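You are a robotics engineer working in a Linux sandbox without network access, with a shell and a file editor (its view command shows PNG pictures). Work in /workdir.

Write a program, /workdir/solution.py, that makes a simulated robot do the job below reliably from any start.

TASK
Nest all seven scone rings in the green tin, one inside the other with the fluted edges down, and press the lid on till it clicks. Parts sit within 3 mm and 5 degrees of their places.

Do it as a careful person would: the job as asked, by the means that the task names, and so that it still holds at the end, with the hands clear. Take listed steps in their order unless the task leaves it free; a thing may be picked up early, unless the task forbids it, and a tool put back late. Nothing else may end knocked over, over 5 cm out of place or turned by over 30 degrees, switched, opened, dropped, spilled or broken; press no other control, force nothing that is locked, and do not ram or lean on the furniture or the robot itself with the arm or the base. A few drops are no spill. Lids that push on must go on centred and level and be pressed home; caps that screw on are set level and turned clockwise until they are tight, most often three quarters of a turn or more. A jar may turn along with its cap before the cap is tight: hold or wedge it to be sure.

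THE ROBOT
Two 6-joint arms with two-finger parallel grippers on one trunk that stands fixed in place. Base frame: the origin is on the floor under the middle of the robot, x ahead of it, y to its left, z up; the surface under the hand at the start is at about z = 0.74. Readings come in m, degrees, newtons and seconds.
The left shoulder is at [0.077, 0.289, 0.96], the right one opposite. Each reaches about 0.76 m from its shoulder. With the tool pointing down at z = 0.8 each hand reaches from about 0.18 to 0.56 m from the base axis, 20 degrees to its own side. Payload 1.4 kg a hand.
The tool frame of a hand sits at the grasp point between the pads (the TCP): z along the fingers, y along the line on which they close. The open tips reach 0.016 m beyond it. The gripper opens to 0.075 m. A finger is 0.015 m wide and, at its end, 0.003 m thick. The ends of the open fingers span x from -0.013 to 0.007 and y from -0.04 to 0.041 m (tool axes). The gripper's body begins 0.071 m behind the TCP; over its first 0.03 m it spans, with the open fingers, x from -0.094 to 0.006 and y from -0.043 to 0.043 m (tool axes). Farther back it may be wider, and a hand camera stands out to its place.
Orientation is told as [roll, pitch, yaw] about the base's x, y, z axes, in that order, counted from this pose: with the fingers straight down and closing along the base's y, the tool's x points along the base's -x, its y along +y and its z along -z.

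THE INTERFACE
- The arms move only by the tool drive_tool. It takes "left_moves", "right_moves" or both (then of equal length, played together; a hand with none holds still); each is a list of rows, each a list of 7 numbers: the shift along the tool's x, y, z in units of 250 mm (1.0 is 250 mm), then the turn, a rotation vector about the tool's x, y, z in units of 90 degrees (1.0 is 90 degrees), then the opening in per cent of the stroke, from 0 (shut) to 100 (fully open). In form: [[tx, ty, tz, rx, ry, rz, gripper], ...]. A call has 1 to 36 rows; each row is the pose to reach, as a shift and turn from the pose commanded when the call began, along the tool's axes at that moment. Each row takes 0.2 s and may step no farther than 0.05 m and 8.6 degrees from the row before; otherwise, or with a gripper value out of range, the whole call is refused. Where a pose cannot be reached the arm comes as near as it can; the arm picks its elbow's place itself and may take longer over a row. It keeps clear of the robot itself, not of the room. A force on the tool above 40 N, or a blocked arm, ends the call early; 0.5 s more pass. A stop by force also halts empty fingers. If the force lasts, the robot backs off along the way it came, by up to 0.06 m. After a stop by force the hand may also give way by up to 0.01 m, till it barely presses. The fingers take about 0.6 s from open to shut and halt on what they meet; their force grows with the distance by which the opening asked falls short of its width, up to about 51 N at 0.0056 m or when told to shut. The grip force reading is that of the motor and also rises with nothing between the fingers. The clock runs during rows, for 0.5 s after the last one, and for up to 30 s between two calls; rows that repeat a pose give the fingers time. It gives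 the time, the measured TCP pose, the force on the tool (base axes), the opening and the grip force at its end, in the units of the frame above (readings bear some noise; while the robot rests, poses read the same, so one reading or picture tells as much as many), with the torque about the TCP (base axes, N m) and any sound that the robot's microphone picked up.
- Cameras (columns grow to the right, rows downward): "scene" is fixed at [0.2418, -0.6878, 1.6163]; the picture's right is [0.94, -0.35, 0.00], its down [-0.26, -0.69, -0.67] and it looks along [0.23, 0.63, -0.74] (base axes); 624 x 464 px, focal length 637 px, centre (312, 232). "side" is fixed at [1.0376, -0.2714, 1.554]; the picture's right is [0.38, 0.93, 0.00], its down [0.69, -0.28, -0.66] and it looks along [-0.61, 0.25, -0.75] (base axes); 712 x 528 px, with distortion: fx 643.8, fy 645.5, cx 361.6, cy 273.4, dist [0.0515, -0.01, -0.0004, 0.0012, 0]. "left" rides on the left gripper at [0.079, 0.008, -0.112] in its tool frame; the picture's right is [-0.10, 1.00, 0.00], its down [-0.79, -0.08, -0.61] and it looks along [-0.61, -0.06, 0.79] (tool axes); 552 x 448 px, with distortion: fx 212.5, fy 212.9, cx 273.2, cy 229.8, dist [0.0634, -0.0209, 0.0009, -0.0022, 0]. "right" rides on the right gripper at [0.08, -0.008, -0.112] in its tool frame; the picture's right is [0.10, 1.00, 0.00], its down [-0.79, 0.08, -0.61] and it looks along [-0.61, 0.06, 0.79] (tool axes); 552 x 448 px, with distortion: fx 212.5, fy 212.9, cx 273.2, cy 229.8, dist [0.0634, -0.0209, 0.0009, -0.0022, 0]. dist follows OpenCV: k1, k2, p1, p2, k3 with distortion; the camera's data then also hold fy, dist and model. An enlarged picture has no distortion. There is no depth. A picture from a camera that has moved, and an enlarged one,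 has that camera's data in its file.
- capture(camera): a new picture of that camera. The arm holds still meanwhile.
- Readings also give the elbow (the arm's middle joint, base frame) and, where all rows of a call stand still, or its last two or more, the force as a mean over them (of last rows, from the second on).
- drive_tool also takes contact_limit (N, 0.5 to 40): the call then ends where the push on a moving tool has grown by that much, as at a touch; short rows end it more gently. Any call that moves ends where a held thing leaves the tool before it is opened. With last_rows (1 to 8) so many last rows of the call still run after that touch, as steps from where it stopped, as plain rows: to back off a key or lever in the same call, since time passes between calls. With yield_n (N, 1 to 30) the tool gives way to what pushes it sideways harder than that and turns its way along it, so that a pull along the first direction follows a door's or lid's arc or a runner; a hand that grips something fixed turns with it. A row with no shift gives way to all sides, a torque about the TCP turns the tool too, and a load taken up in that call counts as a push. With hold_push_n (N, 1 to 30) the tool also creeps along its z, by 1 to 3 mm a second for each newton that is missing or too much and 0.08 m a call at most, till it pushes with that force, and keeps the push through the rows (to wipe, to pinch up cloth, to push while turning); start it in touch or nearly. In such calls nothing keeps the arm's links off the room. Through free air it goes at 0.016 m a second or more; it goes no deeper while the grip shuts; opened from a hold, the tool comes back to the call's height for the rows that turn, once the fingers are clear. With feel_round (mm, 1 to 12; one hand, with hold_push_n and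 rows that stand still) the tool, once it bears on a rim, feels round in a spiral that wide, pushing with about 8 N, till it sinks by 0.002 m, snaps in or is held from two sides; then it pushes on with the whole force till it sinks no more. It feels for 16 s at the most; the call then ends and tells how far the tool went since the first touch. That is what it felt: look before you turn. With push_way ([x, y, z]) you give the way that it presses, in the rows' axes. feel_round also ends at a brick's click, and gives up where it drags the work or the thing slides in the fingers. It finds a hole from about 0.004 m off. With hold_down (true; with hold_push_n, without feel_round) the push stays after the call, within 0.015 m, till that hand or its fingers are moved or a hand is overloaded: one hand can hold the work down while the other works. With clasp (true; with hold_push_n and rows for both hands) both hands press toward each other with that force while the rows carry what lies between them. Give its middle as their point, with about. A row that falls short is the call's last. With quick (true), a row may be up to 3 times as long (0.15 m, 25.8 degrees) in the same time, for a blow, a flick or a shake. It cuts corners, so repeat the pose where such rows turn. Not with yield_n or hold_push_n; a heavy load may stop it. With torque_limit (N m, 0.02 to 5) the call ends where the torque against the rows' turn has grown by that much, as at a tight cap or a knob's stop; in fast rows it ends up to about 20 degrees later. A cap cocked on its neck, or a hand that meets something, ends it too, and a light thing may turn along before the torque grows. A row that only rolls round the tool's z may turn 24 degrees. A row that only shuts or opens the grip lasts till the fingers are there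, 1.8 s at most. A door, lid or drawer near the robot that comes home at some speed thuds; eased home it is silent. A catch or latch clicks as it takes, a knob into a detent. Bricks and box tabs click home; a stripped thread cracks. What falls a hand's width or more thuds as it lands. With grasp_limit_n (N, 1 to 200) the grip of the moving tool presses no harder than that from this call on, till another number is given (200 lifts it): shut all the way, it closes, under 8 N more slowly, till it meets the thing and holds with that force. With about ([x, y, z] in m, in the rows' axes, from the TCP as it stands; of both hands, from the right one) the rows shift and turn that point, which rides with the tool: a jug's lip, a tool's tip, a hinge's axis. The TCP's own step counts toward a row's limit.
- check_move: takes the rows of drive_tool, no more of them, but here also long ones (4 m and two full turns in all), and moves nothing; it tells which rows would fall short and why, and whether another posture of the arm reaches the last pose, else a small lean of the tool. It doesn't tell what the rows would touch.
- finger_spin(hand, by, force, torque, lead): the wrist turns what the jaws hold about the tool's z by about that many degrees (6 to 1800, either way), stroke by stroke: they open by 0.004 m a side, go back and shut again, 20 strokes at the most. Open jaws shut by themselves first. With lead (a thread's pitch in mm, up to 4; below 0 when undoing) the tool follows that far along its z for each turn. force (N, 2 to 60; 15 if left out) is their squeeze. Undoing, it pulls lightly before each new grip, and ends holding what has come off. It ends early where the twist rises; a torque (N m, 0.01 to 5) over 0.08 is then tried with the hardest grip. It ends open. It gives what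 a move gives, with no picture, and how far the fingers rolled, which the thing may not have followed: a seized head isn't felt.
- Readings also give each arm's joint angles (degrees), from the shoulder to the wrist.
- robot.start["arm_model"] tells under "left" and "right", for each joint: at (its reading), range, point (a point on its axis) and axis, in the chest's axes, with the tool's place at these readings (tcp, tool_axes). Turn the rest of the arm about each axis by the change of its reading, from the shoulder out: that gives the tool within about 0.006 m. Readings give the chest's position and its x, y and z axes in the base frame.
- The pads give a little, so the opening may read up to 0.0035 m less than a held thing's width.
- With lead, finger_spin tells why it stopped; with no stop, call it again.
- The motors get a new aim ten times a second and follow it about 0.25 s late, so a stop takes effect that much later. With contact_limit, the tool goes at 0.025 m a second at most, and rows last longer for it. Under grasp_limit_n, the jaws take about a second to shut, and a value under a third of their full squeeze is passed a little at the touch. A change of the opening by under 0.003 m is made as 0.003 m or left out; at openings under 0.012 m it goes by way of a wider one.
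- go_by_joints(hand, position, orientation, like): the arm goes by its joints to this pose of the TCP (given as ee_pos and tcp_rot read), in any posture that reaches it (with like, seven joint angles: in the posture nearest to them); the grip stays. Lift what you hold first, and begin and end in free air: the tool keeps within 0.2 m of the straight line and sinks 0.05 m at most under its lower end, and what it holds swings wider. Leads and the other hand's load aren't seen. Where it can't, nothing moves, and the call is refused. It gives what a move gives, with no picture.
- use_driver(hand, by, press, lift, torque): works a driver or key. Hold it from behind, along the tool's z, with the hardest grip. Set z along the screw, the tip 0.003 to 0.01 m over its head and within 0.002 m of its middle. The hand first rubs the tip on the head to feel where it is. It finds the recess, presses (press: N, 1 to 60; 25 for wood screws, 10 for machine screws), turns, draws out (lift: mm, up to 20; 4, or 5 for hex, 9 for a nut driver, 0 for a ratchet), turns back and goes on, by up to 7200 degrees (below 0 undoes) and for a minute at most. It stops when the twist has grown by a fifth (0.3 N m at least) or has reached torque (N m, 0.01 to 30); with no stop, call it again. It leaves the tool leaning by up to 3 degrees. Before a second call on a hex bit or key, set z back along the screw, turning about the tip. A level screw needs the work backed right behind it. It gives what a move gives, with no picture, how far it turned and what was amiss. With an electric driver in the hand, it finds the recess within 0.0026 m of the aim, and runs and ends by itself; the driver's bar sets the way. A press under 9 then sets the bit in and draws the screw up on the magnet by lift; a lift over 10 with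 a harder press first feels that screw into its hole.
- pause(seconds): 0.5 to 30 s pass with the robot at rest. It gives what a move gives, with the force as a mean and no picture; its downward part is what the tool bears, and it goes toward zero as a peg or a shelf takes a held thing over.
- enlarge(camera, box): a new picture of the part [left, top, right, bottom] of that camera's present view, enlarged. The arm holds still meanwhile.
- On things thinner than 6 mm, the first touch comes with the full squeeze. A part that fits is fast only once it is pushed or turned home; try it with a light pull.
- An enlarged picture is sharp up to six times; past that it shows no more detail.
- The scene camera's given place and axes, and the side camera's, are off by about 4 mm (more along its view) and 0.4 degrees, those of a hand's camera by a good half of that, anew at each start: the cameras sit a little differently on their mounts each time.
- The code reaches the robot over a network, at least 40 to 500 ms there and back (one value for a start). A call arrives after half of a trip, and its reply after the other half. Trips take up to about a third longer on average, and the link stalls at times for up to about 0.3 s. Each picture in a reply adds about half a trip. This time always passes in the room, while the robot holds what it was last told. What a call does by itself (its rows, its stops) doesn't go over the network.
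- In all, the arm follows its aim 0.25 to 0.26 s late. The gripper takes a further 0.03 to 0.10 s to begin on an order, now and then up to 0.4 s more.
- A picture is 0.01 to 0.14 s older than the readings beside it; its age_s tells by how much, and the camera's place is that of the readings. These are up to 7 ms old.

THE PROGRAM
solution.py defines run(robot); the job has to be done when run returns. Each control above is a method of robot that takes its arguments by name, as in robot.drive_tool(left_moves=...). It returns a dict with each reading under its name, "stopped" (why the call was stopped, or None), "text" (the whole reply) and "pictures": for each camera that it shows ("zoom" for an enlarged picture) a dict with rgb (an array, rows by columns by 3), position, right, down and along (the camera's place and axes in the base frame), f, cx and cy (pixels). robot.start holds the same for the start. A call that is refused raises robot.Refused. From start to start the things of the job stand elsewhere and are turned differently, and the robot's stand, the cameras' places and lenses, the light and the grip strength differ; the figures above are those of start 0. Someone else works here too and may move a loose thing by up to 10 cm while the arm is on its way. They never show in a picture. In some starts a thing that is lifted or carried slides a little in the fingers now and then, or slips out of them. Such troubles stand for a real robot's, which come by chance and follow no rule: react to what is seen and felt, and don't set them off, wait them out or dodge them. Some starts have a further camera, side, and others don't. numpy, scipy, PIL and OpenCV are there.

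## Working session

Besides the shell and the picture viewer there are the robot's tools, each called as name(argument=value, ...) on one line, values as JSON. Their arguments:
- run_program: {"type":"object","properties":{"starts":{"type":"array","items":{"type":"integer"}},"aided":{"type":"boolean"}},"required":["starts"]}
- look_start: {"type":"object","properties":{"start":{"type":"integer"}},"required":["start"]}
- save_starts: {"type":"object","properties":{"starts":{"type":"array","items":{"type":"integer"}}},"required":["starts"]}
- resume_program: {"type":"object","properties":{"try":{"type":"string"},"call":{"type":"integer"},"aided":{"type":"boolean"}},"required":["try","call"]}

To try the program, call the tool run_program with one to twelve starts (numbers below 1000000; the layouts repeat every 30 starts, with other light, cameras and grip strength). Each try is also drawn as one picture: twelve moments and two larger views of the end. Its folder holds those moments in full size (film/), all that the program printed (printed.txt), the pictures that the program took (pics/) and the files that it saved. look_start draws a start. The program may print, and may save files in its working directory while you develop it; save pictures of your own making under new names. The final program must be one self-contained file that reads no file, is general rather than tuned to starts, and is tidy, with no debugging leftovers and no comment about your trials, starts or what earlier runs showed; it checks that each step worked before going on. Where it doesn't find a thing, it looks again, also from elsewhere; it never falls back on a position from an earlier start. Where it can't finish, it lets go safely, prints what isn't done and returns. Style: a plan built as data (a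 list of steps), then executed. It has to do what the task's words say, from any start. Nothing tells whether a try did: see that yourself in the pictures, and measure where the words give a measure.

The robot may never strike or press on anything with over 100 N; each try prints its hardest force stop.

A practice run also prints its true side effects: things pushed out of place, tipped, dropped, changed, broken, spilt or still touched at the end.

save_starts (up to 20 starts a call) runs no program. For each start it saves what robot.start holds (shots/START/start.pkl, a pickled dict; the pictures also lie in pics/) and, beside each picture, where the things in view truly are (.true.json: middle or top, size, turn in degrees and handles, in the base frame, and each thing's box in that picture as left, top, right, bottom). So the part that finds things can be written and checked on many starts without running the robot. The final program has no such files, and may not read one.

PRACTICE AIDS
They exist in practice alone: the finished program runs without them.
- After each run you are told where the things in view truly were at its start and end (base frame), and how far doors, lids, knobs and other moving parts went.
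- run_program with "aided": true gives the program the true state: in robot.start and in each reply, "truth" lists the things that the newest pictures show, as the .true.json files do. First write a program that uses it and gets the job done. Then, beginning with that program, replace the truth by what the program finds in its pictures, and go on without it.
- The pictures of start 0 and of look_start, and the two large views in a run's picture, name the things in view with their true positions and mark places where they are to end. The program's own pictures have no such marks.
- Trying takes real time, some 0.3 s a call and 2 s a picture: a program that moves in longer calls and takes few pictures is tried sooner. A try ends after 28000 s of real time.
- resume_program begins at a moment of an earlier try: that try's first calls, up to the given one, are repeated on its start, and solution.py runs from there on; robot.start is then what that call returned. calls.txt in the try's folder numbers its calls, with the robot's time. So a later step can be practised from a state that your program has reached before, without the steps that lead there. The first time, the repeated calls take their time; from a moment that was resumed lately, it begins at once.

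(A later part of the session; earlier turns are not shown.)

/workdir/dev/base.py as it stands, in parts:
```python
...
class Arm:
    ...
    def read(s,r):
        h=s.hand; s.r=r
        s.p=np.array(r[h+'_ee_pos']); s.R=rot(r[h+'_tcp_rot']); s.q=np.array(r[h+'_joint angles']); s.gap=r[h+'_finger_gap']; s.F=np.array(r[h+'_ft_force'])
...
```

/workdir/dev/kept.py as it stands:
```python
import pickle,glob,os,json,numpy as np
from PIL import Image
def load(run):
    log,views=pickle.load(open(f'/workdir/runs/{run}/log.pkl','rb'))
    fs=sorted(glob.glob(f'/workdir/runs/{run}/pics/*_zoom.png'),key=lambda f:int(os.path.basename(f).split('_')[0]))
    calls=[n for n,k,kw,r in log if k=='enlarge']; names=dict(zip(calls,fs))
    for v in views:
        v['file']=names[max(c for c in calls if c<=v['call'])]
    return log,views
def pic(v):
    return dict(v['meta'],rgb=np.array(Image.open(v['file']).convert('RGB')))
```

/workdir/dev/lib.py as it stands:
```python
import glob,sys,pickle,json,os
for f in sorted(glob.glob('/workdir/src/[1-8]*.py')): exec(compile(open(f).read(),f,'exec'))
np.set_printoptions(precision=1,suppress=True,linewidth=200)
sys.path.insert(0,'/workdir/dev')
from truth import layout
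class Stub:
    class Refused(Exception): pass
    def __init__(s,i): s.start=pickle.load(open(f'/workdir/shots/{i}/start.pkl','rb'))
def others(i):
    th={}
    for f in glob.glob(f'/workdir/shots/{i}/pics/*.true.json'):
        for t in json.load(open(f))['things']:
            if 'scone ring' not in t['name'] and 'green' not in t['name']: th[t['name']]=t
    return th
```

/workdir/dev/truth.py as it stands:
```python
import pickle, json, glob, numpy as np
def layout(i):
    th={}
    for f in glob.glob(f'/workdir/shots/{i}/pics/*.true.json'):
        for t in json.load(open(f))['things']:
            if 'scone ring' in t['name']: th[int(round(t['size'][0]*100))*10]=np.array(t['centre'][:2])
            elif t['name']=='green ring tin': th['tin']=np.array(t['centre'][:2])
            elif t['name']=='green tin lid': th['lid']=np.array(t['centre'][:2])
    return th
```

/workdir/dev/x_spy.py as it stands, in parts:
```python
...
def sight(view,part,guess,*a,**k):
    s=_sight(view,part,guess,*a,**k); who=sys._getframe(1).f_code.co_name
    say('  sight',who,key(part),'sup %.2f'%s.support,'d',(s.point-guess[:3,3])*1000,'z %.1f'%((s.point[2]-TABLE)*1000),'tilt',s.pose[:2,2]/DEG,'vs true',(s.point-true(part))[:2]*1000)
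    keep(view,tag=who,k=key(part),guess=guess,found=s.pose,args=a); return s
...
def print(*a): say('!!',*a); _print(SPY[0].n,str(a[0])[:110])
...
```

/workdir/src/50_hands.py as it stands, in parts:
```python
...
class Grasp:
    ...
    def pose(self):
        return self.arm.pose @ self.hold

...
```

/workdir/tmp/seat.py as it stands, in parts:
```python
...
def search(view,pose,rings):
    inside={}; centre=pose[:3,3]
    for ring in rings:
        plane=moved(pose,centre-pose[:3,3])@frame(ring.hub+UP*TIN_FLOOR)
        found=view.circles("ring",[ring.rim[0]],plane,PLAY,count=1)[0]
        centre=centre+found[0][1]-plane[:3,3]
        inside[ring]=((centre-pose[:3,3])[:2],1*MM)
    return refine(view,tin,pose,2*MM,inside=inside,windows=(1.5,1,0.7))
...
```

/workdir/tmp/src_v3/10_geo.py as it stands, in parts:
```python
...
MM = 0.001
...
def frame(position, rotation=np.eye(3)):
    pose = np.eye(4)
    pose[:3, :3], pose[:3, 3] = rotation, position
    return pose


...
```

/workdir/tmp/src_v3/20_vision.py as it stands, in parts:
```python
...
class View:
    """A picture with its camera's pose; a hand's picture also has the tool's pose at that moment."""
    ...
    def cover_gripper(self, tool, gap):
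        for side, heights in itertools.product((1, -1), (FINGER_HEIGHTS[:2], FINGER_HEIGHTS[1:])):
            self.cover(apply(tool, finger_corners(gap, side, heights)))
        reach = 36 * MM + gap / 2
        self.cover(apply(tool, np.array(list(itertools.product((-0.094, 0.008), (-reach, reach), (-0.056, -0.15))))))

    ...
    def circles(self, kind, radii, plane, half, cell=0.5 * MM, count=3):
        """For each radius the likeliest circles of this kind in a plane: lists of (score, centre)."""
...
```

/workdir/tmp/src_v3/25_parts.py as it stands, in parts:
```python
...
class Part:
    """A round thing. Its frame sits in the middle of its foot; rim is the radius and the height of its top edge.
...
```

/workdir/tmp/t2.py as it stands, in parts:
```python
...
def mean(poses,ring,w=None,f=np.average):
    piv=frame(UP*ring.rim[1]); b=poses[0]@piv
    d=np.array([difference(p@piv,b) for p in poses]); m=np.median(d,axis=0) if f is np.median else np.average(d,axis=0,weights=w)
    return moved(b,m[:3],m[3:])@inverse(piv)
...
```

View /workdir/tmp/c.png

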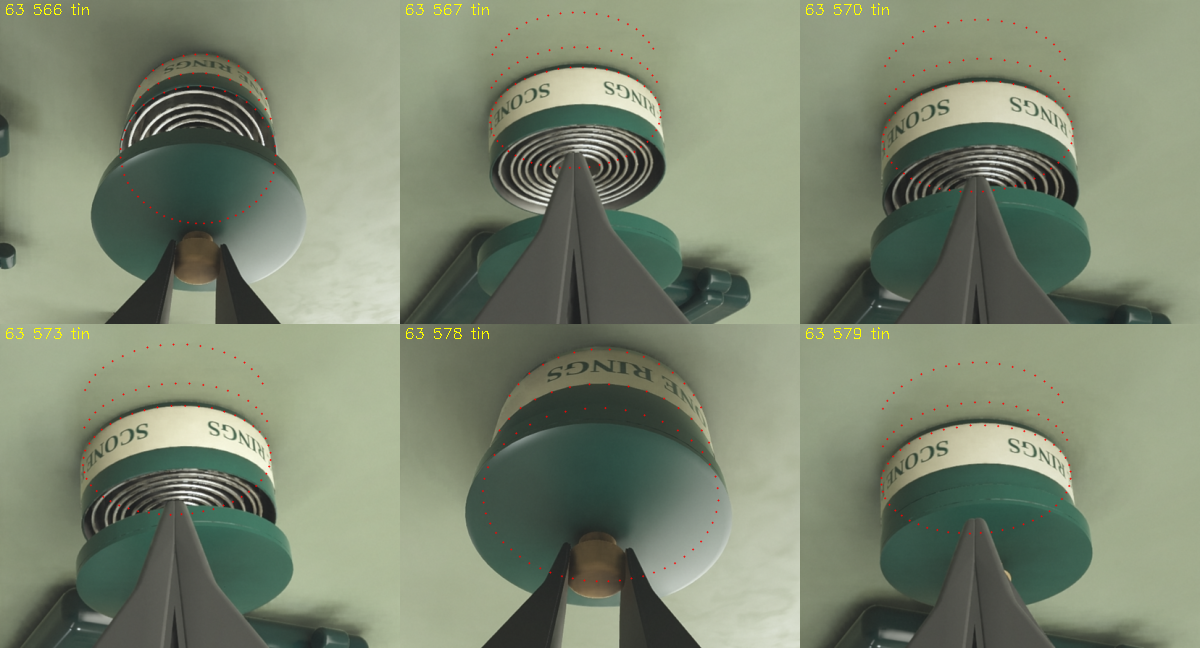

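```bash
cd /workdir; python - <<'E'
exec(open('/workdir/dev/lib.py').read())
from kept import *
log,views=load('034_start163')
for n,k,kw,r in log:
    if n in(587,588,589,590): print(n,k,r['right_ee_pos'],r['right_tcp_rot'],r['right_ft_force'],r['stopped'],[l for l in r['text'].split('\n') if not l.startswith(('left_','right_','clock','chest','truth'))][:3] if n==588 else '', (np.array(kw['right_moves'])[:,:3]*250).round(1).tolist() if n==588 else '')
tin=Part("the tin", "tin", 51 * MM, 40 * MM, (49.8 * MM, 39.8 * MM), 0.25)
for v in views:
    if v['call'] in(91,567) and v['tag']=='spot_tin':
        V=View(pic(v),v['pose'],v['tool']); V.cover_gripper(v['tool'],0)
        print('guess',v['guess'][:3,3]*1000,'found',v['found'][:3,3]*1000,'eye',V.pose[:3,3]*1000)
        for reach,rise in((.022,.012),(.04,.012),(.022,.025),(.04,.025)):
            s=sight(V,tin,v['guess'],reach,rise); print(reach,rise,s.support,s.point*1000)
        for c in V.circles('tin',[tin.rim[0]*k for k in(.94,1,1.06)],v['guess']@frame(tin.hub),.05): print([(round(a,2),b*1000) for a,b in c])
E
grep -E 'learn left|calibrated' runs/034_start163/trace.txt | tail -5; grep -E 'glance' runs/034_start163/trace.txt | head -20 | cut -c1-120
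```

```text
587 drive_tool [0.3662, -0.1906, 0.8036] [0.6, -21.0, 20.8] [-3.6, 0.1, 34.5] None  
588 drive_tool [0.3804, -0.1874, 0.8147] [0.5, -24.5, 20.7] [0.0, -1.2, 4.3] stopped in row 4 (right hand): the force on the tool passed its limit at 40 N (the readings are from after the stop); the commanded pose is now the measured one ["right joints allow a turn about the tool's z of: [120.0, -120.0]", 'stops so far: 1, the hardest at 40 N', 'stopped in row 4 (right hand): the force on the tool passed its limit at 40 N (the readings are from after the stop); the commanded pose is now the measured one'] [[7.6, 1.0, 1.4], [10.5, 0.5, 2.8], [13.3, -0.0, 4.1], [13.3, -0.0, 4.1]]
589 drive_tool [0.3802, -0.1874, 0.8145] [0.4, -24.4, 20.8] [-1.1, -0.2, 5.2] None  
590 drive_tool [0.3695, -0.1913, 0.8248] [0.6, -20.9, 20.7] [-1.7, -0.5, -1.6] None  
guess [ 370.3 -198.4  740. ] found [ 361.4 -207.   724.9] eye [198.8  91.9 989.8]
0.022 0.012 0.15858522057533264 [ 361.4 -207.   724.9]
0.04 0.012 0.5013977289199829 [ 366.5 -216.5  754.9]
0.022 0.025 0.16065947711467743 [ 362.8 -209.6  722.7]
0.04 0.025 0.4997287392616272 [ 366.4 -216.4  755. ]
[(0.19, array([ 350.8, -186.9,  779.8])), (0.16, array([ 375.3, -228.9,  779.8])), (0.08, array([ 372.8, -242.4,  779.8]))]
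[(0.21, array([ 375.8, -232.4,  779.8])), (0.13, array([ 349.8, -190.4,  779.8])), (0.12, array([ 354.3, -187.4,  779.8]))]
[(0.28, array([ 377.8, -235.4,  779.8])), (0.1, array([ 357.8, -188.4,  779.8])), (0.1, array([ 347.8, -192.9,  779.8]))]
guess [ 370.3 -198.6  740. ] found [ 361.8 -207.6  724.7] eye [196.9  92.8 995. ]
0.022 0.012 0.16360196471214294 [ 361.8 -207.6  724.7]
0.04 0.012 0.5198161005973816 [ 366.7 -217.   754.7]
0.022 0.025 0.16525699198246002 [ 364.9 -212.8  719.6]
0.04 0.025 0.5202217698097229 [ 366.6 -216.8  754.8]
[(0.23, array([ 373.8, -230.1,  779.8])), (0.21, array([ 380.3, -229.6,  779.8])), (0.12, array([ 350.8, -187.6,  779.8]))]
[(0.24, array([ 376.8, -231.6,  779.8])), (0.13, array([ 383.3, -229.6,  779.8])), (0.11, array([ 375.8, -241.6,  779.8]))]
[(0.28, array([ 378.3, -236.1,  779.8])), (0.17, array([ 380.3, -242.1,  779.8])), (0.12, array([ 370.3, -235.6,  779.8]))]
 62   learn left [-0.5  1.9 -1.3  2.5  0.2 -0.6]
 64   learn left [-0.4  2.  -1.4  2.5  0.2 -0.7]
 66   learn left [-0.5  2.  -1.4  2.5  0.  -1. ]
 72   learn left [-0.6  2.2 -1.7  2.6 -0.3 -1.8]
600   learn left [-0.5  2.4 -2.   2.9 -0.2 -1.8]
 29   sight glance tin sup 0.42 d [ 5.  11.5  4.4] z 4.4 tilt [-2.4 -0.9] vs true [9.  7.5]
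 31   sight glance 40 sup 0.71 d [ 2.9 13.7 -0.4] z -0.4 tilt [-1.2 -1.6] vs true [5.9 5.7]
 33   sight glance 50 sup 0.70 d [-3.4 -9.   0.7] z 0.7 tilt [-0.1 -0.3] vs true [ -0.4 -13. ]
 35   sight glance 90 sup 0.69 d [ -6.  -10.1  -0.1] z -0.1 tilt [-0.3  0.3] vs true [ -3.  -13.1]
 37   sight glance 90 sup 0.68 d [-5.1 -6.2 -0.2] z -0.2 tilt [-0.4  0.2] vs true [-2.1 -9.2]
 39   sight glance tin sup 0.48 d [-4.5  1.6  0.9] z 0.9 tilt [-0.5  0.2] vs true [-0.5 -2.4]
 41   sight glance 50 sup 0.70 d [-2.6  0.7  0.4] z 0.4 tilt [-0.6 -0.4] vs true [ 0.4 -3.3]
 43   sight glance 40 sup 0.71 d [ 1.5 13.2  0.9] z 0.9 tilt [-1.3 -1.5] vs true [4.5 5.2]
 52   sight glance 60 sup 0.64 d [10.8  0.7  9.7] z 9.7 tilt [-3.5  0.9] vs true [12.8 -8.3]
 54   sight glance 40 sup 0.62 d [-12.2 -25.1   4.9] z 4.9 tilt [-0.2  2.1] vs true [ -8.2 -21.8]
 56   sight glance 30 sup 0.65 d [-3.6 -8.  -5.9] z -5.9 tilt [-1.2  0.6] vs true [ -0.1 -10.5]
 58   sight glance 70 sup 0.64 d [-5.1 -7.2 -0.8] z -0.8 tilt [-1.3  0.6] vs true [ -1.1 -11.2]
 60   sight glance 70 sup 0.63 d [-4.  -4.7 -0.2] z -0.2 tilt [-1.1  0.6] vs true [-0.  -8.7]
 62   sight glance 80 sup 0.65 d [-2.3  3.  -0.4] z -0.4 tilt [-0.9  0.3] vs true [1.7 0. ]
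 64   sight glance 30 sup 0.66 d [-5.8  4.4  2.8] z 2.8 tilt [ 0.8 -0.5] vs true [-2.3  1.9]
 66   sight glance 60 sup 0.64 d [-0.9  5.9  2.5] z 2.5 tilt [-1.  -0.1] vs true [ 1.1 -3.1]
 69   sight glance lid sup 0.48 d [12.5 -5.2 13.5] z 13.5 tilt [-1.5 -0. ] vs true [ -46.5 -521.7]
 72   sight glance lid sup 0.40 d [-1.8 14.8  0.9] z 0.9 tilt [-0.8 -0.4] vs true [0.2 5.8]
600   sight glance lid sup 0.54 d [-13.  -15.6   1.5] z 1.5 tilt [-0.6  1.5] vs true [ -2.  -13.6]
635   sight glance lid sup 0.35 d [ 3.8 -2.3  1.1] z 1.1 tilt [-0.9  0.5] vs true [ 3.4 -2.7]
```

```bash
cd /workdir; for r in 167 169; do grep -B24 "something is in" runs/034_start$r/trace.txt | grep -v -E 'spot_tin|learn|follow' | cut -c1-140; done; cat > tmp/cross.py <<'E'
import glob,re,numpy as np
np.set_printoptions(precision=2,suppress=True,linewidth=200)
R=[]
for f in sorted(glob.glob('runs/03[134]*/trace.txt')+glob.glob('runs/02[89]*/trace.txt')):
    k=None
    for l in open(f):
        m=re.search(r'picked (\w+)',l)
        if m: k=m.group(1)
        m=re.search(r'cross \w+ tin (\S+) held (\S+) by \[(.*)\] err \[(.*)\]',l)
        if m: R.append((f[5:-10],k,float(m.group(1)),float(m.group(2)),np.array(m.group(3).split(),float),np.array(m.group(4).split(),float)))
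t=np.array([r[2] for r in R]); print(len(R),np.histogram(t,[0,.1,.2,.25,.3,.35,.4,.5,1])[0])
import collections; print(collections.Counter((r[0],r[1]) for r in R if r[2]<.33 and '163' not in r[0]))
for k in ('lid','90','70','60','50','40','30'):
    for lo,hi in((0,.2),(.2,.3),(.3,.4),(.4,1)):
        s=[r for r in R if r[1]==k and lo<=r[3]<hi and r[2]>.33]; u=[r for r in s if r[4].any()]
        if s: print(k,lo,len(s),len(u),'rms before %.2f after %.2f'%(np.sqrt(np.mean([(r[5]-r[4])[0]**2 for r in u])),np.sqrt(np.mean([r[5][0]**2 for r in u]))) if u else '','all %.2f'%np.sqrt(np.mean([r[5][0]**2 for r in s])))
E
python tmp/cross.py
```

```text
575 NUDGED 40 [ 0.4 -0.3] [ 1. -1.]
590 picked 30 right lean 12 gap 28.9 grip_height 23.5 tilt [-0.1 -0.1]
592 post left True [342.7  39.1 933.2] tin [ 499.5 -103.5]
593   tin sup 0.39 z 5.7 mid [ 1.7 -1.  63.9] err [ 2.3  0.8 -3.1] tilt [-0.7  0.1] 1 F [-7.5 -3.7 -1. ]
594     cross left tin 0.54 held 0.00 by [0. 0. 0.] err [ 2.3  0.8 -3.1]
596   tin sup 0.43 z 5.5 mid [-0.6 -1.  44.7] err [ 1.9  0.  -2.3] tilt [-0.1 -0.1] 0 F [-2.5 -0.5  0.4]
597     cross left tin 0.54 held 0.00 by [0. 0. 0.] err [ 1.9  0.  -2.3]
599   tin sup 0.43 z 5.4 mid [ 0.4 -0.6 41.9] err [ 2.   0.8 -1.1] tilt [-0.2  0. ] 0 F [-1.7 -0.3  0.2]
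600     cross left tin 0.54 held 0.00 by [0. 0. 0.] err [ 2.   0.8 -1.1]
602   tin sup 0.44 z 5.2 mid [-1.6 -0.5 34.5] err [ 0.9  0.5 -1.5] tilt [ 0.3 -0.1] 1 F [2.1 0.4 3.5]
603     cross left tin 0.54 held 0.00 by [0. 0. 0.] err [ 0.9  0.5 -1.5]
605   tin sup 0.44 z 4.9 mid [-1.7 -0.8 34.9] err [ 0.8  0.2 -1.1] tilt [-0.4 -0.1] 0 F [2.6 0.7 4. ]
606     cross left tin 0.54 held 0.00 by [0. 0. 0.] err [ 0.8  0.2 -1.1]
606 !! Could not nest the 30 mm ring: something is in the right hand's way.
489   tin sup 0.39 z 0.4 mid [-0.9  1.6 67.7] err [ 2.2  1.  -3.3] tilt [-0.4  0.8] 1 F [ 2.   1.8 -0.5]
490     cross left tin 0.52 held 0.00 by [0. 0. 0.] err [ 2.2  1.  -3.3]
492   tin sup 0.42 z -0.2 mid [-1.8  1.3 44.2] err [ 2.2  0.2 -1.8] tilt [0.7 0.6] 2 F [-1.1  1.1  1.1]
493     cross left tin 0.52 held 0.00 by [0. 0. 0.] err [ 2.2  0.2 -1.8]
495   tin sup 0.42 z 0.0 mid [-2.  -0.1 38.8] err [ 1.7  0.2 -2.2] tilt [0.2 0.7] 1 F [-0.1  0.6 -0.6]
496     cross left tin 0.51 held 0.00 by [0. 0. 0.] err [ 1.7  0.2 -2.2]
498   tin sup 0.43 z 0.1 mid [-2.  -0.1 38.8] err [ 1.6  0.2 -2.2] tilt [0.3 0.7] 1 F [-0.6  0.5 -0.6]
499     cross left tin 0.51 held 0.00 by [0. 0. 0.] err [ 1.6  0.2 -2.2]
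501   tin sup 0.43 z 0.0 mid [-1.3 -0.1 39.6] err [ 2.4  0.2 -1.4] tilt [-1.   0.7] 1 F [-1.  -0.4  0. ]
502     cross left tin 0.51 held 0.00 by [0. 0. 0.] err [ 2.4  0.2 -1.4]
504   tin sup 0.42 z -0.4 mid [-2.3 -0.4 33.9] err [ 2.7  0.3 -1.1] tilt [-0.2  0.5] 2 F [-3.1 -1.1  3.9]
505     cross left tin 0.51 held 0.00 by [0. 0. 0.] err [ 1.8  0.8 -1.1]
507   tin sup 0.42 z -0.7 mid [-2.2 -0.3 34.2] err [ 2.   0.9 -0.8] tilt [0.1 0.5] 3 F [-3.2 -1.5  4.3]
508     cross left tin 0.52 held 0.00 by [0. 0. 0.] err [ 2.   0.9 -0.8]
510   tin sup 0.43 z -0.8 mid [-2.6 -0.  34.4] err [ 1.6  1.1 -0.6] tilt [-0.1  0.6] 3 F [-1.1 -1.2  5.2]
511     cross left tin 0.51 held 0.00 by [0. 0. 0.] err [ 1.6  1.1 -0.6]
511 !! Could not nest the 30 mm ring: something is in the right hand's way.
3310 [   4   54    0    0    0  100 1164 1988]
Counter()
lid 0 2 2 rms before 0.71 after 1.08 all 1.08
lid 0.2 36 30 rms before 0.86 after 0.73 all 0.75
lid 0.3 80 67 rms before 0.67 after 0.67 all 0.67
lid 0.4 181 165 rms before 0.78 after 0.71 all 0.69
90 0.2 2 0  all 1.30
90 0.3 33 23 rms before 1.29 after 1.22 all 1.14
90 0.4 396 347 rms before 0.71 after 0.63 all 0.64
70 0.2 3 2 rms before 1.12 after 0.96 all 0.79
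70 0.3 11 6 rms before 1.80 after 1.56 all 1.54
70 0.4 415 354 rms before 0.70 after 0.69 all 0.69
60 0 98 0  all 0.96
60 0.2 55 12 rms before 1.03 after 0.93 all 0.82
60 0.3 37 34 rms before 0.61 after 0.60 all 0.59
60 0.4 202 168 rms before 0.68 after 0.64 all 0.64
50 0 139 0  all 1.11
50 0.2 57 6 rms before 0.57 after 0.82 all 0.86
50 0.3 58 54 rms before 0.96 after 0.95 all 0.95
50 0.4 143 120 rms before 0.77 after 0.82 all 0.84
40 0 269 0  all 1.10
40 0.2 43 1 rms before 0.80 after 0.40 all 0.94
40 0.3 18 17 rms before 0.75 after 0.83 all 0.81
40 0.4 82 71 rms before 0.77 after 0.72 all 0.70
30 0 364 0  all 1.15
30 0.2 33 0  all 1.05
30 0.3 32 28 rms before 0.94 after 0.71 all 0.76
30 0.4 23 22 rms before 1.37 after 1.25 all 1.22
```

```bash
cd /workdir && ls && wc -l src/*.py && cat mk.sh && cat src/10_geo.py src/20_vision.py
```

```text
dev
mk.sh
pics
runs
shots
solution.py
src
start0
tmp
  101 src/10_geo.py
  233 src/20_vision.py
  124 src/25_parts.py
  220 src/30_arm.py
  238 src/40_bench.py
  237 src/50_hands.py
  211 src/60_job.py
   50 src/90_run.py
 1414 total
#!/bin/sh
# mk.sh [extra files]: builds solution.py from src (plus dev wrappers)
cd /workdir && cat src/*.py "$@" | python -c "
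import sys,re
s=sys.stdin.read()
s=re.sub(r'\n+(# -{10,})',r'\n\n\n\1',s)
open('solution.py','w').write(s.rstrip()+'\n')" && python -m py_compile solution.py && rm -rf __pycache__
"""Nests seven scone rings in their tin, the largest first, and presses the lid on.

Lengths are in metres and angles in radians unless a name says otherwise. A pose is a 4 x 4 matrix in the base frame.
"""
import itertools
from dataclasses import dataclass

import cv2
import numpy as np
from scipy import ndimage

MM = 0.001
DEG = np.pi / 180
UP = np.array([0.0, 0.0, 1.0])
TABLE = 0.74

# The fingers, in tool axes: where they end, their edge that faces the camera, and how they grow from the tip up.
TIP_Z = 16 * MM
FINGER_FRONT = 6.5 * MM
FINGERTIP = np.array([FINGER_FRONT, 0, TIP_Z])
TIP_MIDDLE = UP * TIP_Z
FINGER_HEIGHTS = np.array([0.0, 26.7, 72.0]) * MM
FINGER_THICKNESS = np.array([2.95, 7.65, 27.0]) * MM
FINGER_BACK = np.array([-6.6, -28.1, -72.0]) * MM
STROKE = 75 * MM


# ------------------------------------------------------------------------------------------------------- geometry

def turn(vector):
    return cv2.Rodrigues(np.array(vector, float))[0]


def turn_vector(rotation):
    return cv2.Rodrigues(np.ascontiguousarray(rotation))[0].ravel()


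def frame(position, rotation=np.eye(3)):
    pose = np.eye(4)
    pose[:3, :3], pose[:3, 3] = rotation, position
    return pose


def moved(pose, shift, vector=(0, 0, 0)):
    """The pose shifted, and turned about its own origin, both along the base axes."""
    return frame(pose[:3, 3] + shift, turn(vector) @ pose[:3, :3])


def difference(goal, pose):
    """The shift and the turn that take the pose to the goal."""
    return np.r_[goal[:3, 3] - pose[:3, 3], turn_vector(goal[:3, :3] @ pose[:3, :3].T)]


def apply(pose, points):
    return points @ pose[:3, :3].T + pose[:3, 3]


def inverse(pose):
    return frame(-pose[:3, :3].T @ pose[:3, 3], pose[:3, :3].T)


def tool_axes(yaw, pitch=0.0, roll=0.0):
    return turn([0, 0, yaw]) @ turn([0, pitch, 0]) @ turn([roll, 0, 0]) @ np.diag([-1.0, 1.0, -1.0])


def bearing(vector):
    return np.arctan2(vector[1], vector[0])


def toward(angle):
    return np.array([np.cos(angle), np.sin(angle)])


def length(vector):
    return np.linalg.norm(vector, axis=-1)


def unit(vector):
    return vector / (length(vector)[..., None] + 1e-12)


def arc(radius, z, start, end, count=96):
    """Points on a level arc, as dense as `count` points round a whole circle."""
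    angles = np.linspace(start, end, max(round((end - start) * count / (2 * np.pi)), 4), endpoint=False)
    return np.c_[radius * toward(angles).T, np.full(len(angles), z)]


def circle(radius, z=0.0, count=96):
    return arc(radius, z, 0, 2 * np.pi, count)


def finger_section(height):
    """A finger's thickness and the x of its far edge at this height over its tip."""
    return np.interp(height, FINGER_HEIGHTS, FINGER_THICKNESS), np.interp(height, FINGER_HEIGHTS, FINGER_BACK)


def finger_corners(gap, side, heights):
    return np.array([[x, side * (gap / 2 + y), TIP_Z - height] for height in heights
                     for thickness, back in [finger_section(height)] for x in (FINGER_FRONT, back) for y in (0, thickness)])


# --------------------------------------------------------------------------------------------------------- vision

RIM = 1 * MM
PROFILE_STEP = 0.25 * MM


def soft(value, half):
    return value / (np.abs(value) + half)


def edge_response(kind, slope):
    """How much an outline of this kind shows. slope(d) gives brightness and greenness steps d further out."""
    if kind == "ring":
        inner, outer = (soft(side * (slope(-side * RIM) + slope(-side * RIM / 2))[..., 0], 0.3) for side in (1, -1))
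        return (np.maximum(inner, -0.3 * inner) + np.maximum(outer, -0.3 * outer)) / 2
    here = slope(0)
    bright, green = soft(here[..., 0], 0.25), soft(here[..., 1], 0.1)
    if kind == "tin":
        return 0.7 * np.maximum(green, 0) + 0.3 * np.abs(bright)
    if kind == "lid":
        return 0.5 * np.maximum(-green, 0) + 0.5 * np.maximum(bright, -0.4 * bright)
    return 0.6 * np.maximum(bright, -0.4 * bright) + 0.4 * np.maximum(green, 0)


def camera_pose(picture):
    u, _, vt = np.linalg.svd(np.c_[picture["right"], picture["down"], picture["along"]])
    return frame(picture["position"], u @ vt)


class View:
    """A picture with its camera's pose; a hand's picture also has the tool's pose at that moment."""

    def __init__(self, picture, pose=None, tool=None):
        self.picture, self.tool = picture, tool
        self.pose = camera_pose(picture) if pose is None else pose
        logs = np.log(picture["rgb"].astype(np.float32) + 20)
        self.layers = np.dstack([logs.mean(2), logs[..., 1] - logs[..., 0], logs[..., 1] - logs[..., 2]])
        self.clear = np.zeros(logs.shape[:2], np.uint8)
        self.clear[3:-3, 3:-3] = 1

    def depth(self, points):
        return np.maximum((points - self.pose[:3, 3]) @ self.pose[:3, 2], 2 * MM)

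    def project(self, points):
        picture = self.picture
        x, y = np.moveaxis((points - self.pose[:3, 3]) @ self.pose[:3, :2], -1, 0) / self.depth(points)
        if "dist" in picture:
            k1, k2, p1, p2, _ = picture["dist"]
            r = np.minimum(x * x + y * y, 3.0)
            k = 1 + k1 * r + k2 * r * r
            x, y = x * k + 2 * p1 * x * y + p2 * (r + 2 * x * x), y * k + p1 * (r + 2 * y * y) + 2 * p2 * x * y
        return np.stack([picture["cx"] + picture["f"] * x, picture["cy"] + picture.get("fy", picture["f"]) * y], -1) - 0.5

    def sample(self, pixels):
        return cv2.remap(self.layers, pixels.astype(np.float32), None, cv2.INTER_LINEAR, borderMode=cv2.BORDER_REPLICATE)

    def shows(self, pixels):
        return cv2.remap(self.clear, np.atleast_2d(pixels)[None].astype(np.float32) if pixels.ndim == 2
                         else pixels.astype(np.float32), None, cv2.INTER_NEAREST).reshape(pixels.shape[:-1]) > 0

    def cover(self, corners, margin=1.2 * MM):
        """Marks what the convex body with these corners hides."""
        hull = cv2.convexHull(np.clip(self.project(corners), -3e4, 3e4).round().astype(np.int32))
        width = 1 + 2 * round(margin * self.picture["f"] / self.depth(corners).max())
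        cv2.fillConvexPoly(self.clear, hull, 0)
        cv2.polylines(self.clear, [hull], True, 0, width)

    def cover_gripper(self, tool, gap):
        for side, heights in itertools.product((1, -1), (FINGER_HEIGHTS[:2], FINGER_HEIGHTS[1:])):
            self.cover(apply(tool, finger_corners(gap, side, heights)))
        reach = 36 * MM + gap / 2
        self.cover(apply(tool, np.array(list(itertools.product((-0.094, 0.008), (-reach, reach), (-0.056, -0.15))))))

    def across(self, kind, points, reach):
        """The response along the normals of an outline, whose points run anticlockwise as the camera sees them."""
        pixels = self.project(points)
        along = unit(np.gradient(pixels, axis=0))
        outward = np.c_[-along[:, 1], along[:, 0]]
        scale = self.picture["f"] / self.depth(points)
        steps = round((reach + 3 * MM) / PROFILE_STEP)
        offsets = np.arange(-steps, steps + 1) * PROFILE_STEP
        rays = pixels[:, None] + outward[:, None] * np.outer(scale, offsets)[..., None]
        profiles = sum(self.sample(rays + k * along[:, None]) for k in (-1.5, 0, 1.5)) / 3
        blur = max(1.2, 0.6 / np.median(scale) / PROFILE_STEP)
        slopes = ndimage.gaussian_filter1d(profiles, blur, axis=1, order=1, mode="nearest") * blur * 2.5
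        response = edge_response(kind, lambda d: np.roll(slopes, -round(d / PROFILE_STEP), axis=1))
        return pixels, outward / scale[:, None], offsets, response

    def responses(self, kind, points):
        """The responses right on an outline, at those of its points that are in view."""
        pixels, _, offsets, response = self.across(kind, points, 0)
        return response[:, np.abs(offsets) < 0.4 * MM].max(1)[self.shows(pixels)]

    def fit(self, kinds, outlines, spreads, windows):
        """The x that lays outlines(x) on the picture's edges, given how far each of its numbers may be from zero."""
        x, prior = np.zeros(len(spreads)), np.diag(1 / np.square(spreads))
        for window in np.array(windows) * MM:
            varied = [outlines(x + 1e-5 * axis) for axis in np.eye(len(x))]
            rows, misses, weights = [], [], []
            for index, (kind, points) in enumerate(zip(kinds, outlines(x))):
                pixels, normals, offsets, response = self.across(kind, points, window)
                best = (response * np.exp(-0.5 * (offsets / window) ** 2) * (np.abs(offsets) < 1.3 * window)).argmax(1)
                before, peak, after = (response[np.arange(len(best)), np.clip(best + k, 0, len(offsets) - 1)] for k in (-1, 0, 1))
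                fraction = np.clip(0.5 * (before - after) / np.minimum(before - 2 * peak + after, -1e-6), -1, 1)
                others = self.project(np.array([other[index] for other in varied]))
                rows.append(np.sum((others - pixels) * normals, -1).T / 1e-5)
                misses.append(offsets[best] + fraction * PROFILE_STEP)
                weights.append(self.shows(pixels) * np.clip((peak - 0.08) / 0.4, 0, 1))
            rows, misses, weights = np.vstack(rows), np.concatenate(misses), np.concatenate(weights)
            step = np.zeros(len(x))
            for scale in (1.0, 0.6, 0.4, 0.3, 0.3):
                trust = weights / (1 + ((misses - rows @ step) / (scale * window)) ** 2) ** 2 / (0.5 * MM) ** 2
                step = np.linalg.solve(rows.T @ (rows * trust[:, None]) + prior, rows.T @ (trust * misses) - prior @ x)
            x += step
        return x

    def fit_bead(self, outline, spreads):
        """Like fit, from close by and finer: centres outline(x) between the two edges of a ring's rolled rim."""
        x, prior = np.zeros(len(spreads)), np.diag(1 / np.square(spreads))
        offsets = np.arange(-30, 31) * RIM / 10
        for first in range(3):
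            points = outline(x)
            pixels = self.project(points)
            along = unit(np.gradient(pixels, axis=0))
            outward = np.c_[-along[:, 1], along[:, 0]]

            def shift(others):
                return np.sum((self.project(others) - pixels) * outward, -1) / 1e-5

            scale = np.abs(shift(points + 1e-5 * unit(np.cross(points - self.pose[:3, 3], np.gradient(points, axis=0)))))
            rows = np.array([shift(outline(x + 1e-5 * axis)) / scale for axis in np.eye(len(x))]).T
            rays = pixels[:, None] + outward[:, None] * np.outer(scale, offsets)[..., None]
            profiles = sum(self.sample(rays + k * along[:, None]) for k in range(-2, 3)) / 5
            blur = 1.2 / np.median(scale) / (RIM / 10)
            slopes = ndimage.gaussian_filter1d(profiles, blur, axis=1, order=1, mode="nearest") * blur * 2.5
            edges = soft(length(slopes * [1, 1.4, 1.4]), 0.02)
            seen, step = self.shows(pixels), np.zeros(len(x))
            likelihood = np.exp(4 * sum(ndimage.shift(edges, (0, side * 9.5), order=1, mode="nearest") for side in (1, -1)))
            for width in np.repeat((0.5, 0.4, 0.3, 0.2, 0.15)[first:], 4) * MM:
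                weights = likelihood * np.exp(-0.5 * ((offsets - (rows @ step)[:, None]) / width) ** 2) + 1e-30
                misses, trust = weights @ offsets / weights.sum(1), seen / (0.25 * MM) ** 2
                step = np.linalg.solve(rows.T @ (rows * trust[:, None]) + prior, rows.T @ (trust * misses) - prior @ x)
            x += step
        return x

    def flatten(self, plane, half, cell):
        """The picture as seen square on to a plane, around that plane's origin, and where it is in view."""
        axis = np.arange(-round(half / cell), round(half / cell) + 1) * cell
        points = apply(plane, np.dstack([*np.meshgrid(axis, axis), np.zeros((len(axis),) * 2)]))
        pixels = self.project(points)
        return self.sample(pixels), self.shows(pixels) & (self.depth(points) > 0.05), axis

    def circles(self, kind, radii, plane, half, cell=0.5 * MM, count=3):
        """For each radius the likeliest circles of this kind in a plane: lists of (score, centre)."""
        pad = int((max(radii) + 2 * RIM) / cell) + 2
        layers, seen, axis = self.flatten(plane, half + pad * cell, cell)
        blur = max(0.8, 0.6 * self.depth(plane[:3, 3]) / self.picture["f"] / cell)
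        dx, dy = (ndimage.gaussian_filter(layers[..., :2], (blur, blur, 0), order=order) * blur * 2.5
                  for order in ((0, 1, 0), (1, 0, 0)))

        def shifted(image, offset):
            matrix = np.float32([[1, 0, offset[0] / cell], [0, 1, offset[1] / cell]])
            return cv2.warpAffine(image, matrix, image.shape[1::-1], flags=cv2.INTER_LINEAR | cv2.WARP_INVERSE_MAP)

        size = len(axis) - 2 * pad
        sums, counts = np.zeros((2, len(radii), size, size), np.float32)
        for angle in np.arange(48) * np.pi / 24:
            c, s = toward(angle).astype(np.float32)
            slope = dx * c + dy * s
            response = edge_response(kind, lambda d: shifted(slope, d * toward(angle)) if d else slope)
            response = (response - 0.6 * np.abs(soft(dy[..., 0] * c - dx[..., 0] * s, 0.25))) * seen
            for index, radius in enumerate(radii):
                i, j = np.round(pad + radius * toward(angle) / cell).astype(int)
                sums[index] += response[j:j + size, i:i + size]
                counts[index] += seen[j:j + size, i:i + size]
        found = []
        for scores in sums / np.sqrt(48 * np.maximum(counts, 24)):
            rows, columns = np.nonzero(scores == cv2.dilate(scores, np.ones((9, 9), np.uint8)))
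            best = np.argsort(-scores[rows, columns])[:count]
            found.append([(float(scores[r, c]), apply(plane, np.array([axis[c + pad], axis[r + pad], 0])))
                          for r, c in zip(rows[best], columns[best])])
        return found


def distinct(candidates, apart=0.01):
    """Of (score, point) pairs, the best ones that lie apart, the very best first."""
    kept = []
    for score, point in sorted(candidates, key=lambda candidate: -candidate[0]):
        if all(length(point - other) > apart for _, other in kept):
            kept.append((score, point))
    return kept


def finger_outlines(gap):
    """The edges of the open fingers that stand out against the table, in tool axes."""
    outlines = []
    for side in (1, -1):
        def point(height, back, outer):
            thickness, far = finger_section(height)
            return np.array([far if back else FINGER_FRONT, side * (gap / 2 + (thickness if outer else 0.025 * height)), TIP_Z - height])
        tip = np.linspace(point(0, False, True), point(0, False, False), 9)[3:7]
        edges = [np.linspace(point(56 * MM, False, True), point(30 * MM, False, True), 12),
                 np.linspace(point(24 * MM, False, True), point(2 * MM, False, True), 14), tip,
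                 np.linspace(point(0, False, False), point(0, True, False), 8)[1:-1],
                 np.linspace(point(3 * MM, True, False), point(26 * MM, True, False), 12)]
        outlines += [edge[::side] for edge in edges]
    return outlines


def enlarged(robot, camera, whole, points):
    """An enlarged picture that holds these points, which the view `whole` of that camera locates."""
    size = np.array(whole.clear.shape[::-1])
    pixels = np.clip(whole.project(points), 0, size)
    half = size * np.clip(np.max(np.ptp(pixels, axis=0) / size), 1 / 5, 1) / 2
    middle = np.clip((pixels.min(0) + pixels.max(0)) / 2, half, size - half)
    box = np.r_[middle - half, middle + half].round().astype(int).tolist()
    return robot.enlarge(camera=camera, box=box)["pictures"]["zoom"]


def mosaic(robot, camera, split):
    """A sharp picture of all that a camera sees, pieced together from enlarged ones."""
    whole = robot.start["pictures"][camera]
    size = np.array(whole["rgb"].shape[1::-1])
    picture = {key: split * whole[key] for key in ("f", "cx", "cy")}
    picture["rgb"] = np.zeros((*split * size[::-1], 3), np.uint8)
    for corner in np.array(list(itertools.product(range(split), repeat=2))):
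        box = np.clip([corner * size // split - 4, (corner + 1) * size // split + 4], 0, size)
        tile = robot.enlarge(camera=camera, box=box.ravel().tolist())["pictures"]["zoom"]
        scale = picture["f"] / tile["f"]
        shift = [picture[key] - scale * tile[key] + (scale - 1) / 2 for key in ("cx", "cy")]
        cv2.warpAffine(tile["rgb"], np.c_[np.eye(2) * scale, shift], (split * size).tolist(), picture["rgb"],
                       borderMode=cv2.BORDER_TRANSPARENT)
    return {**tile, **picture}
```

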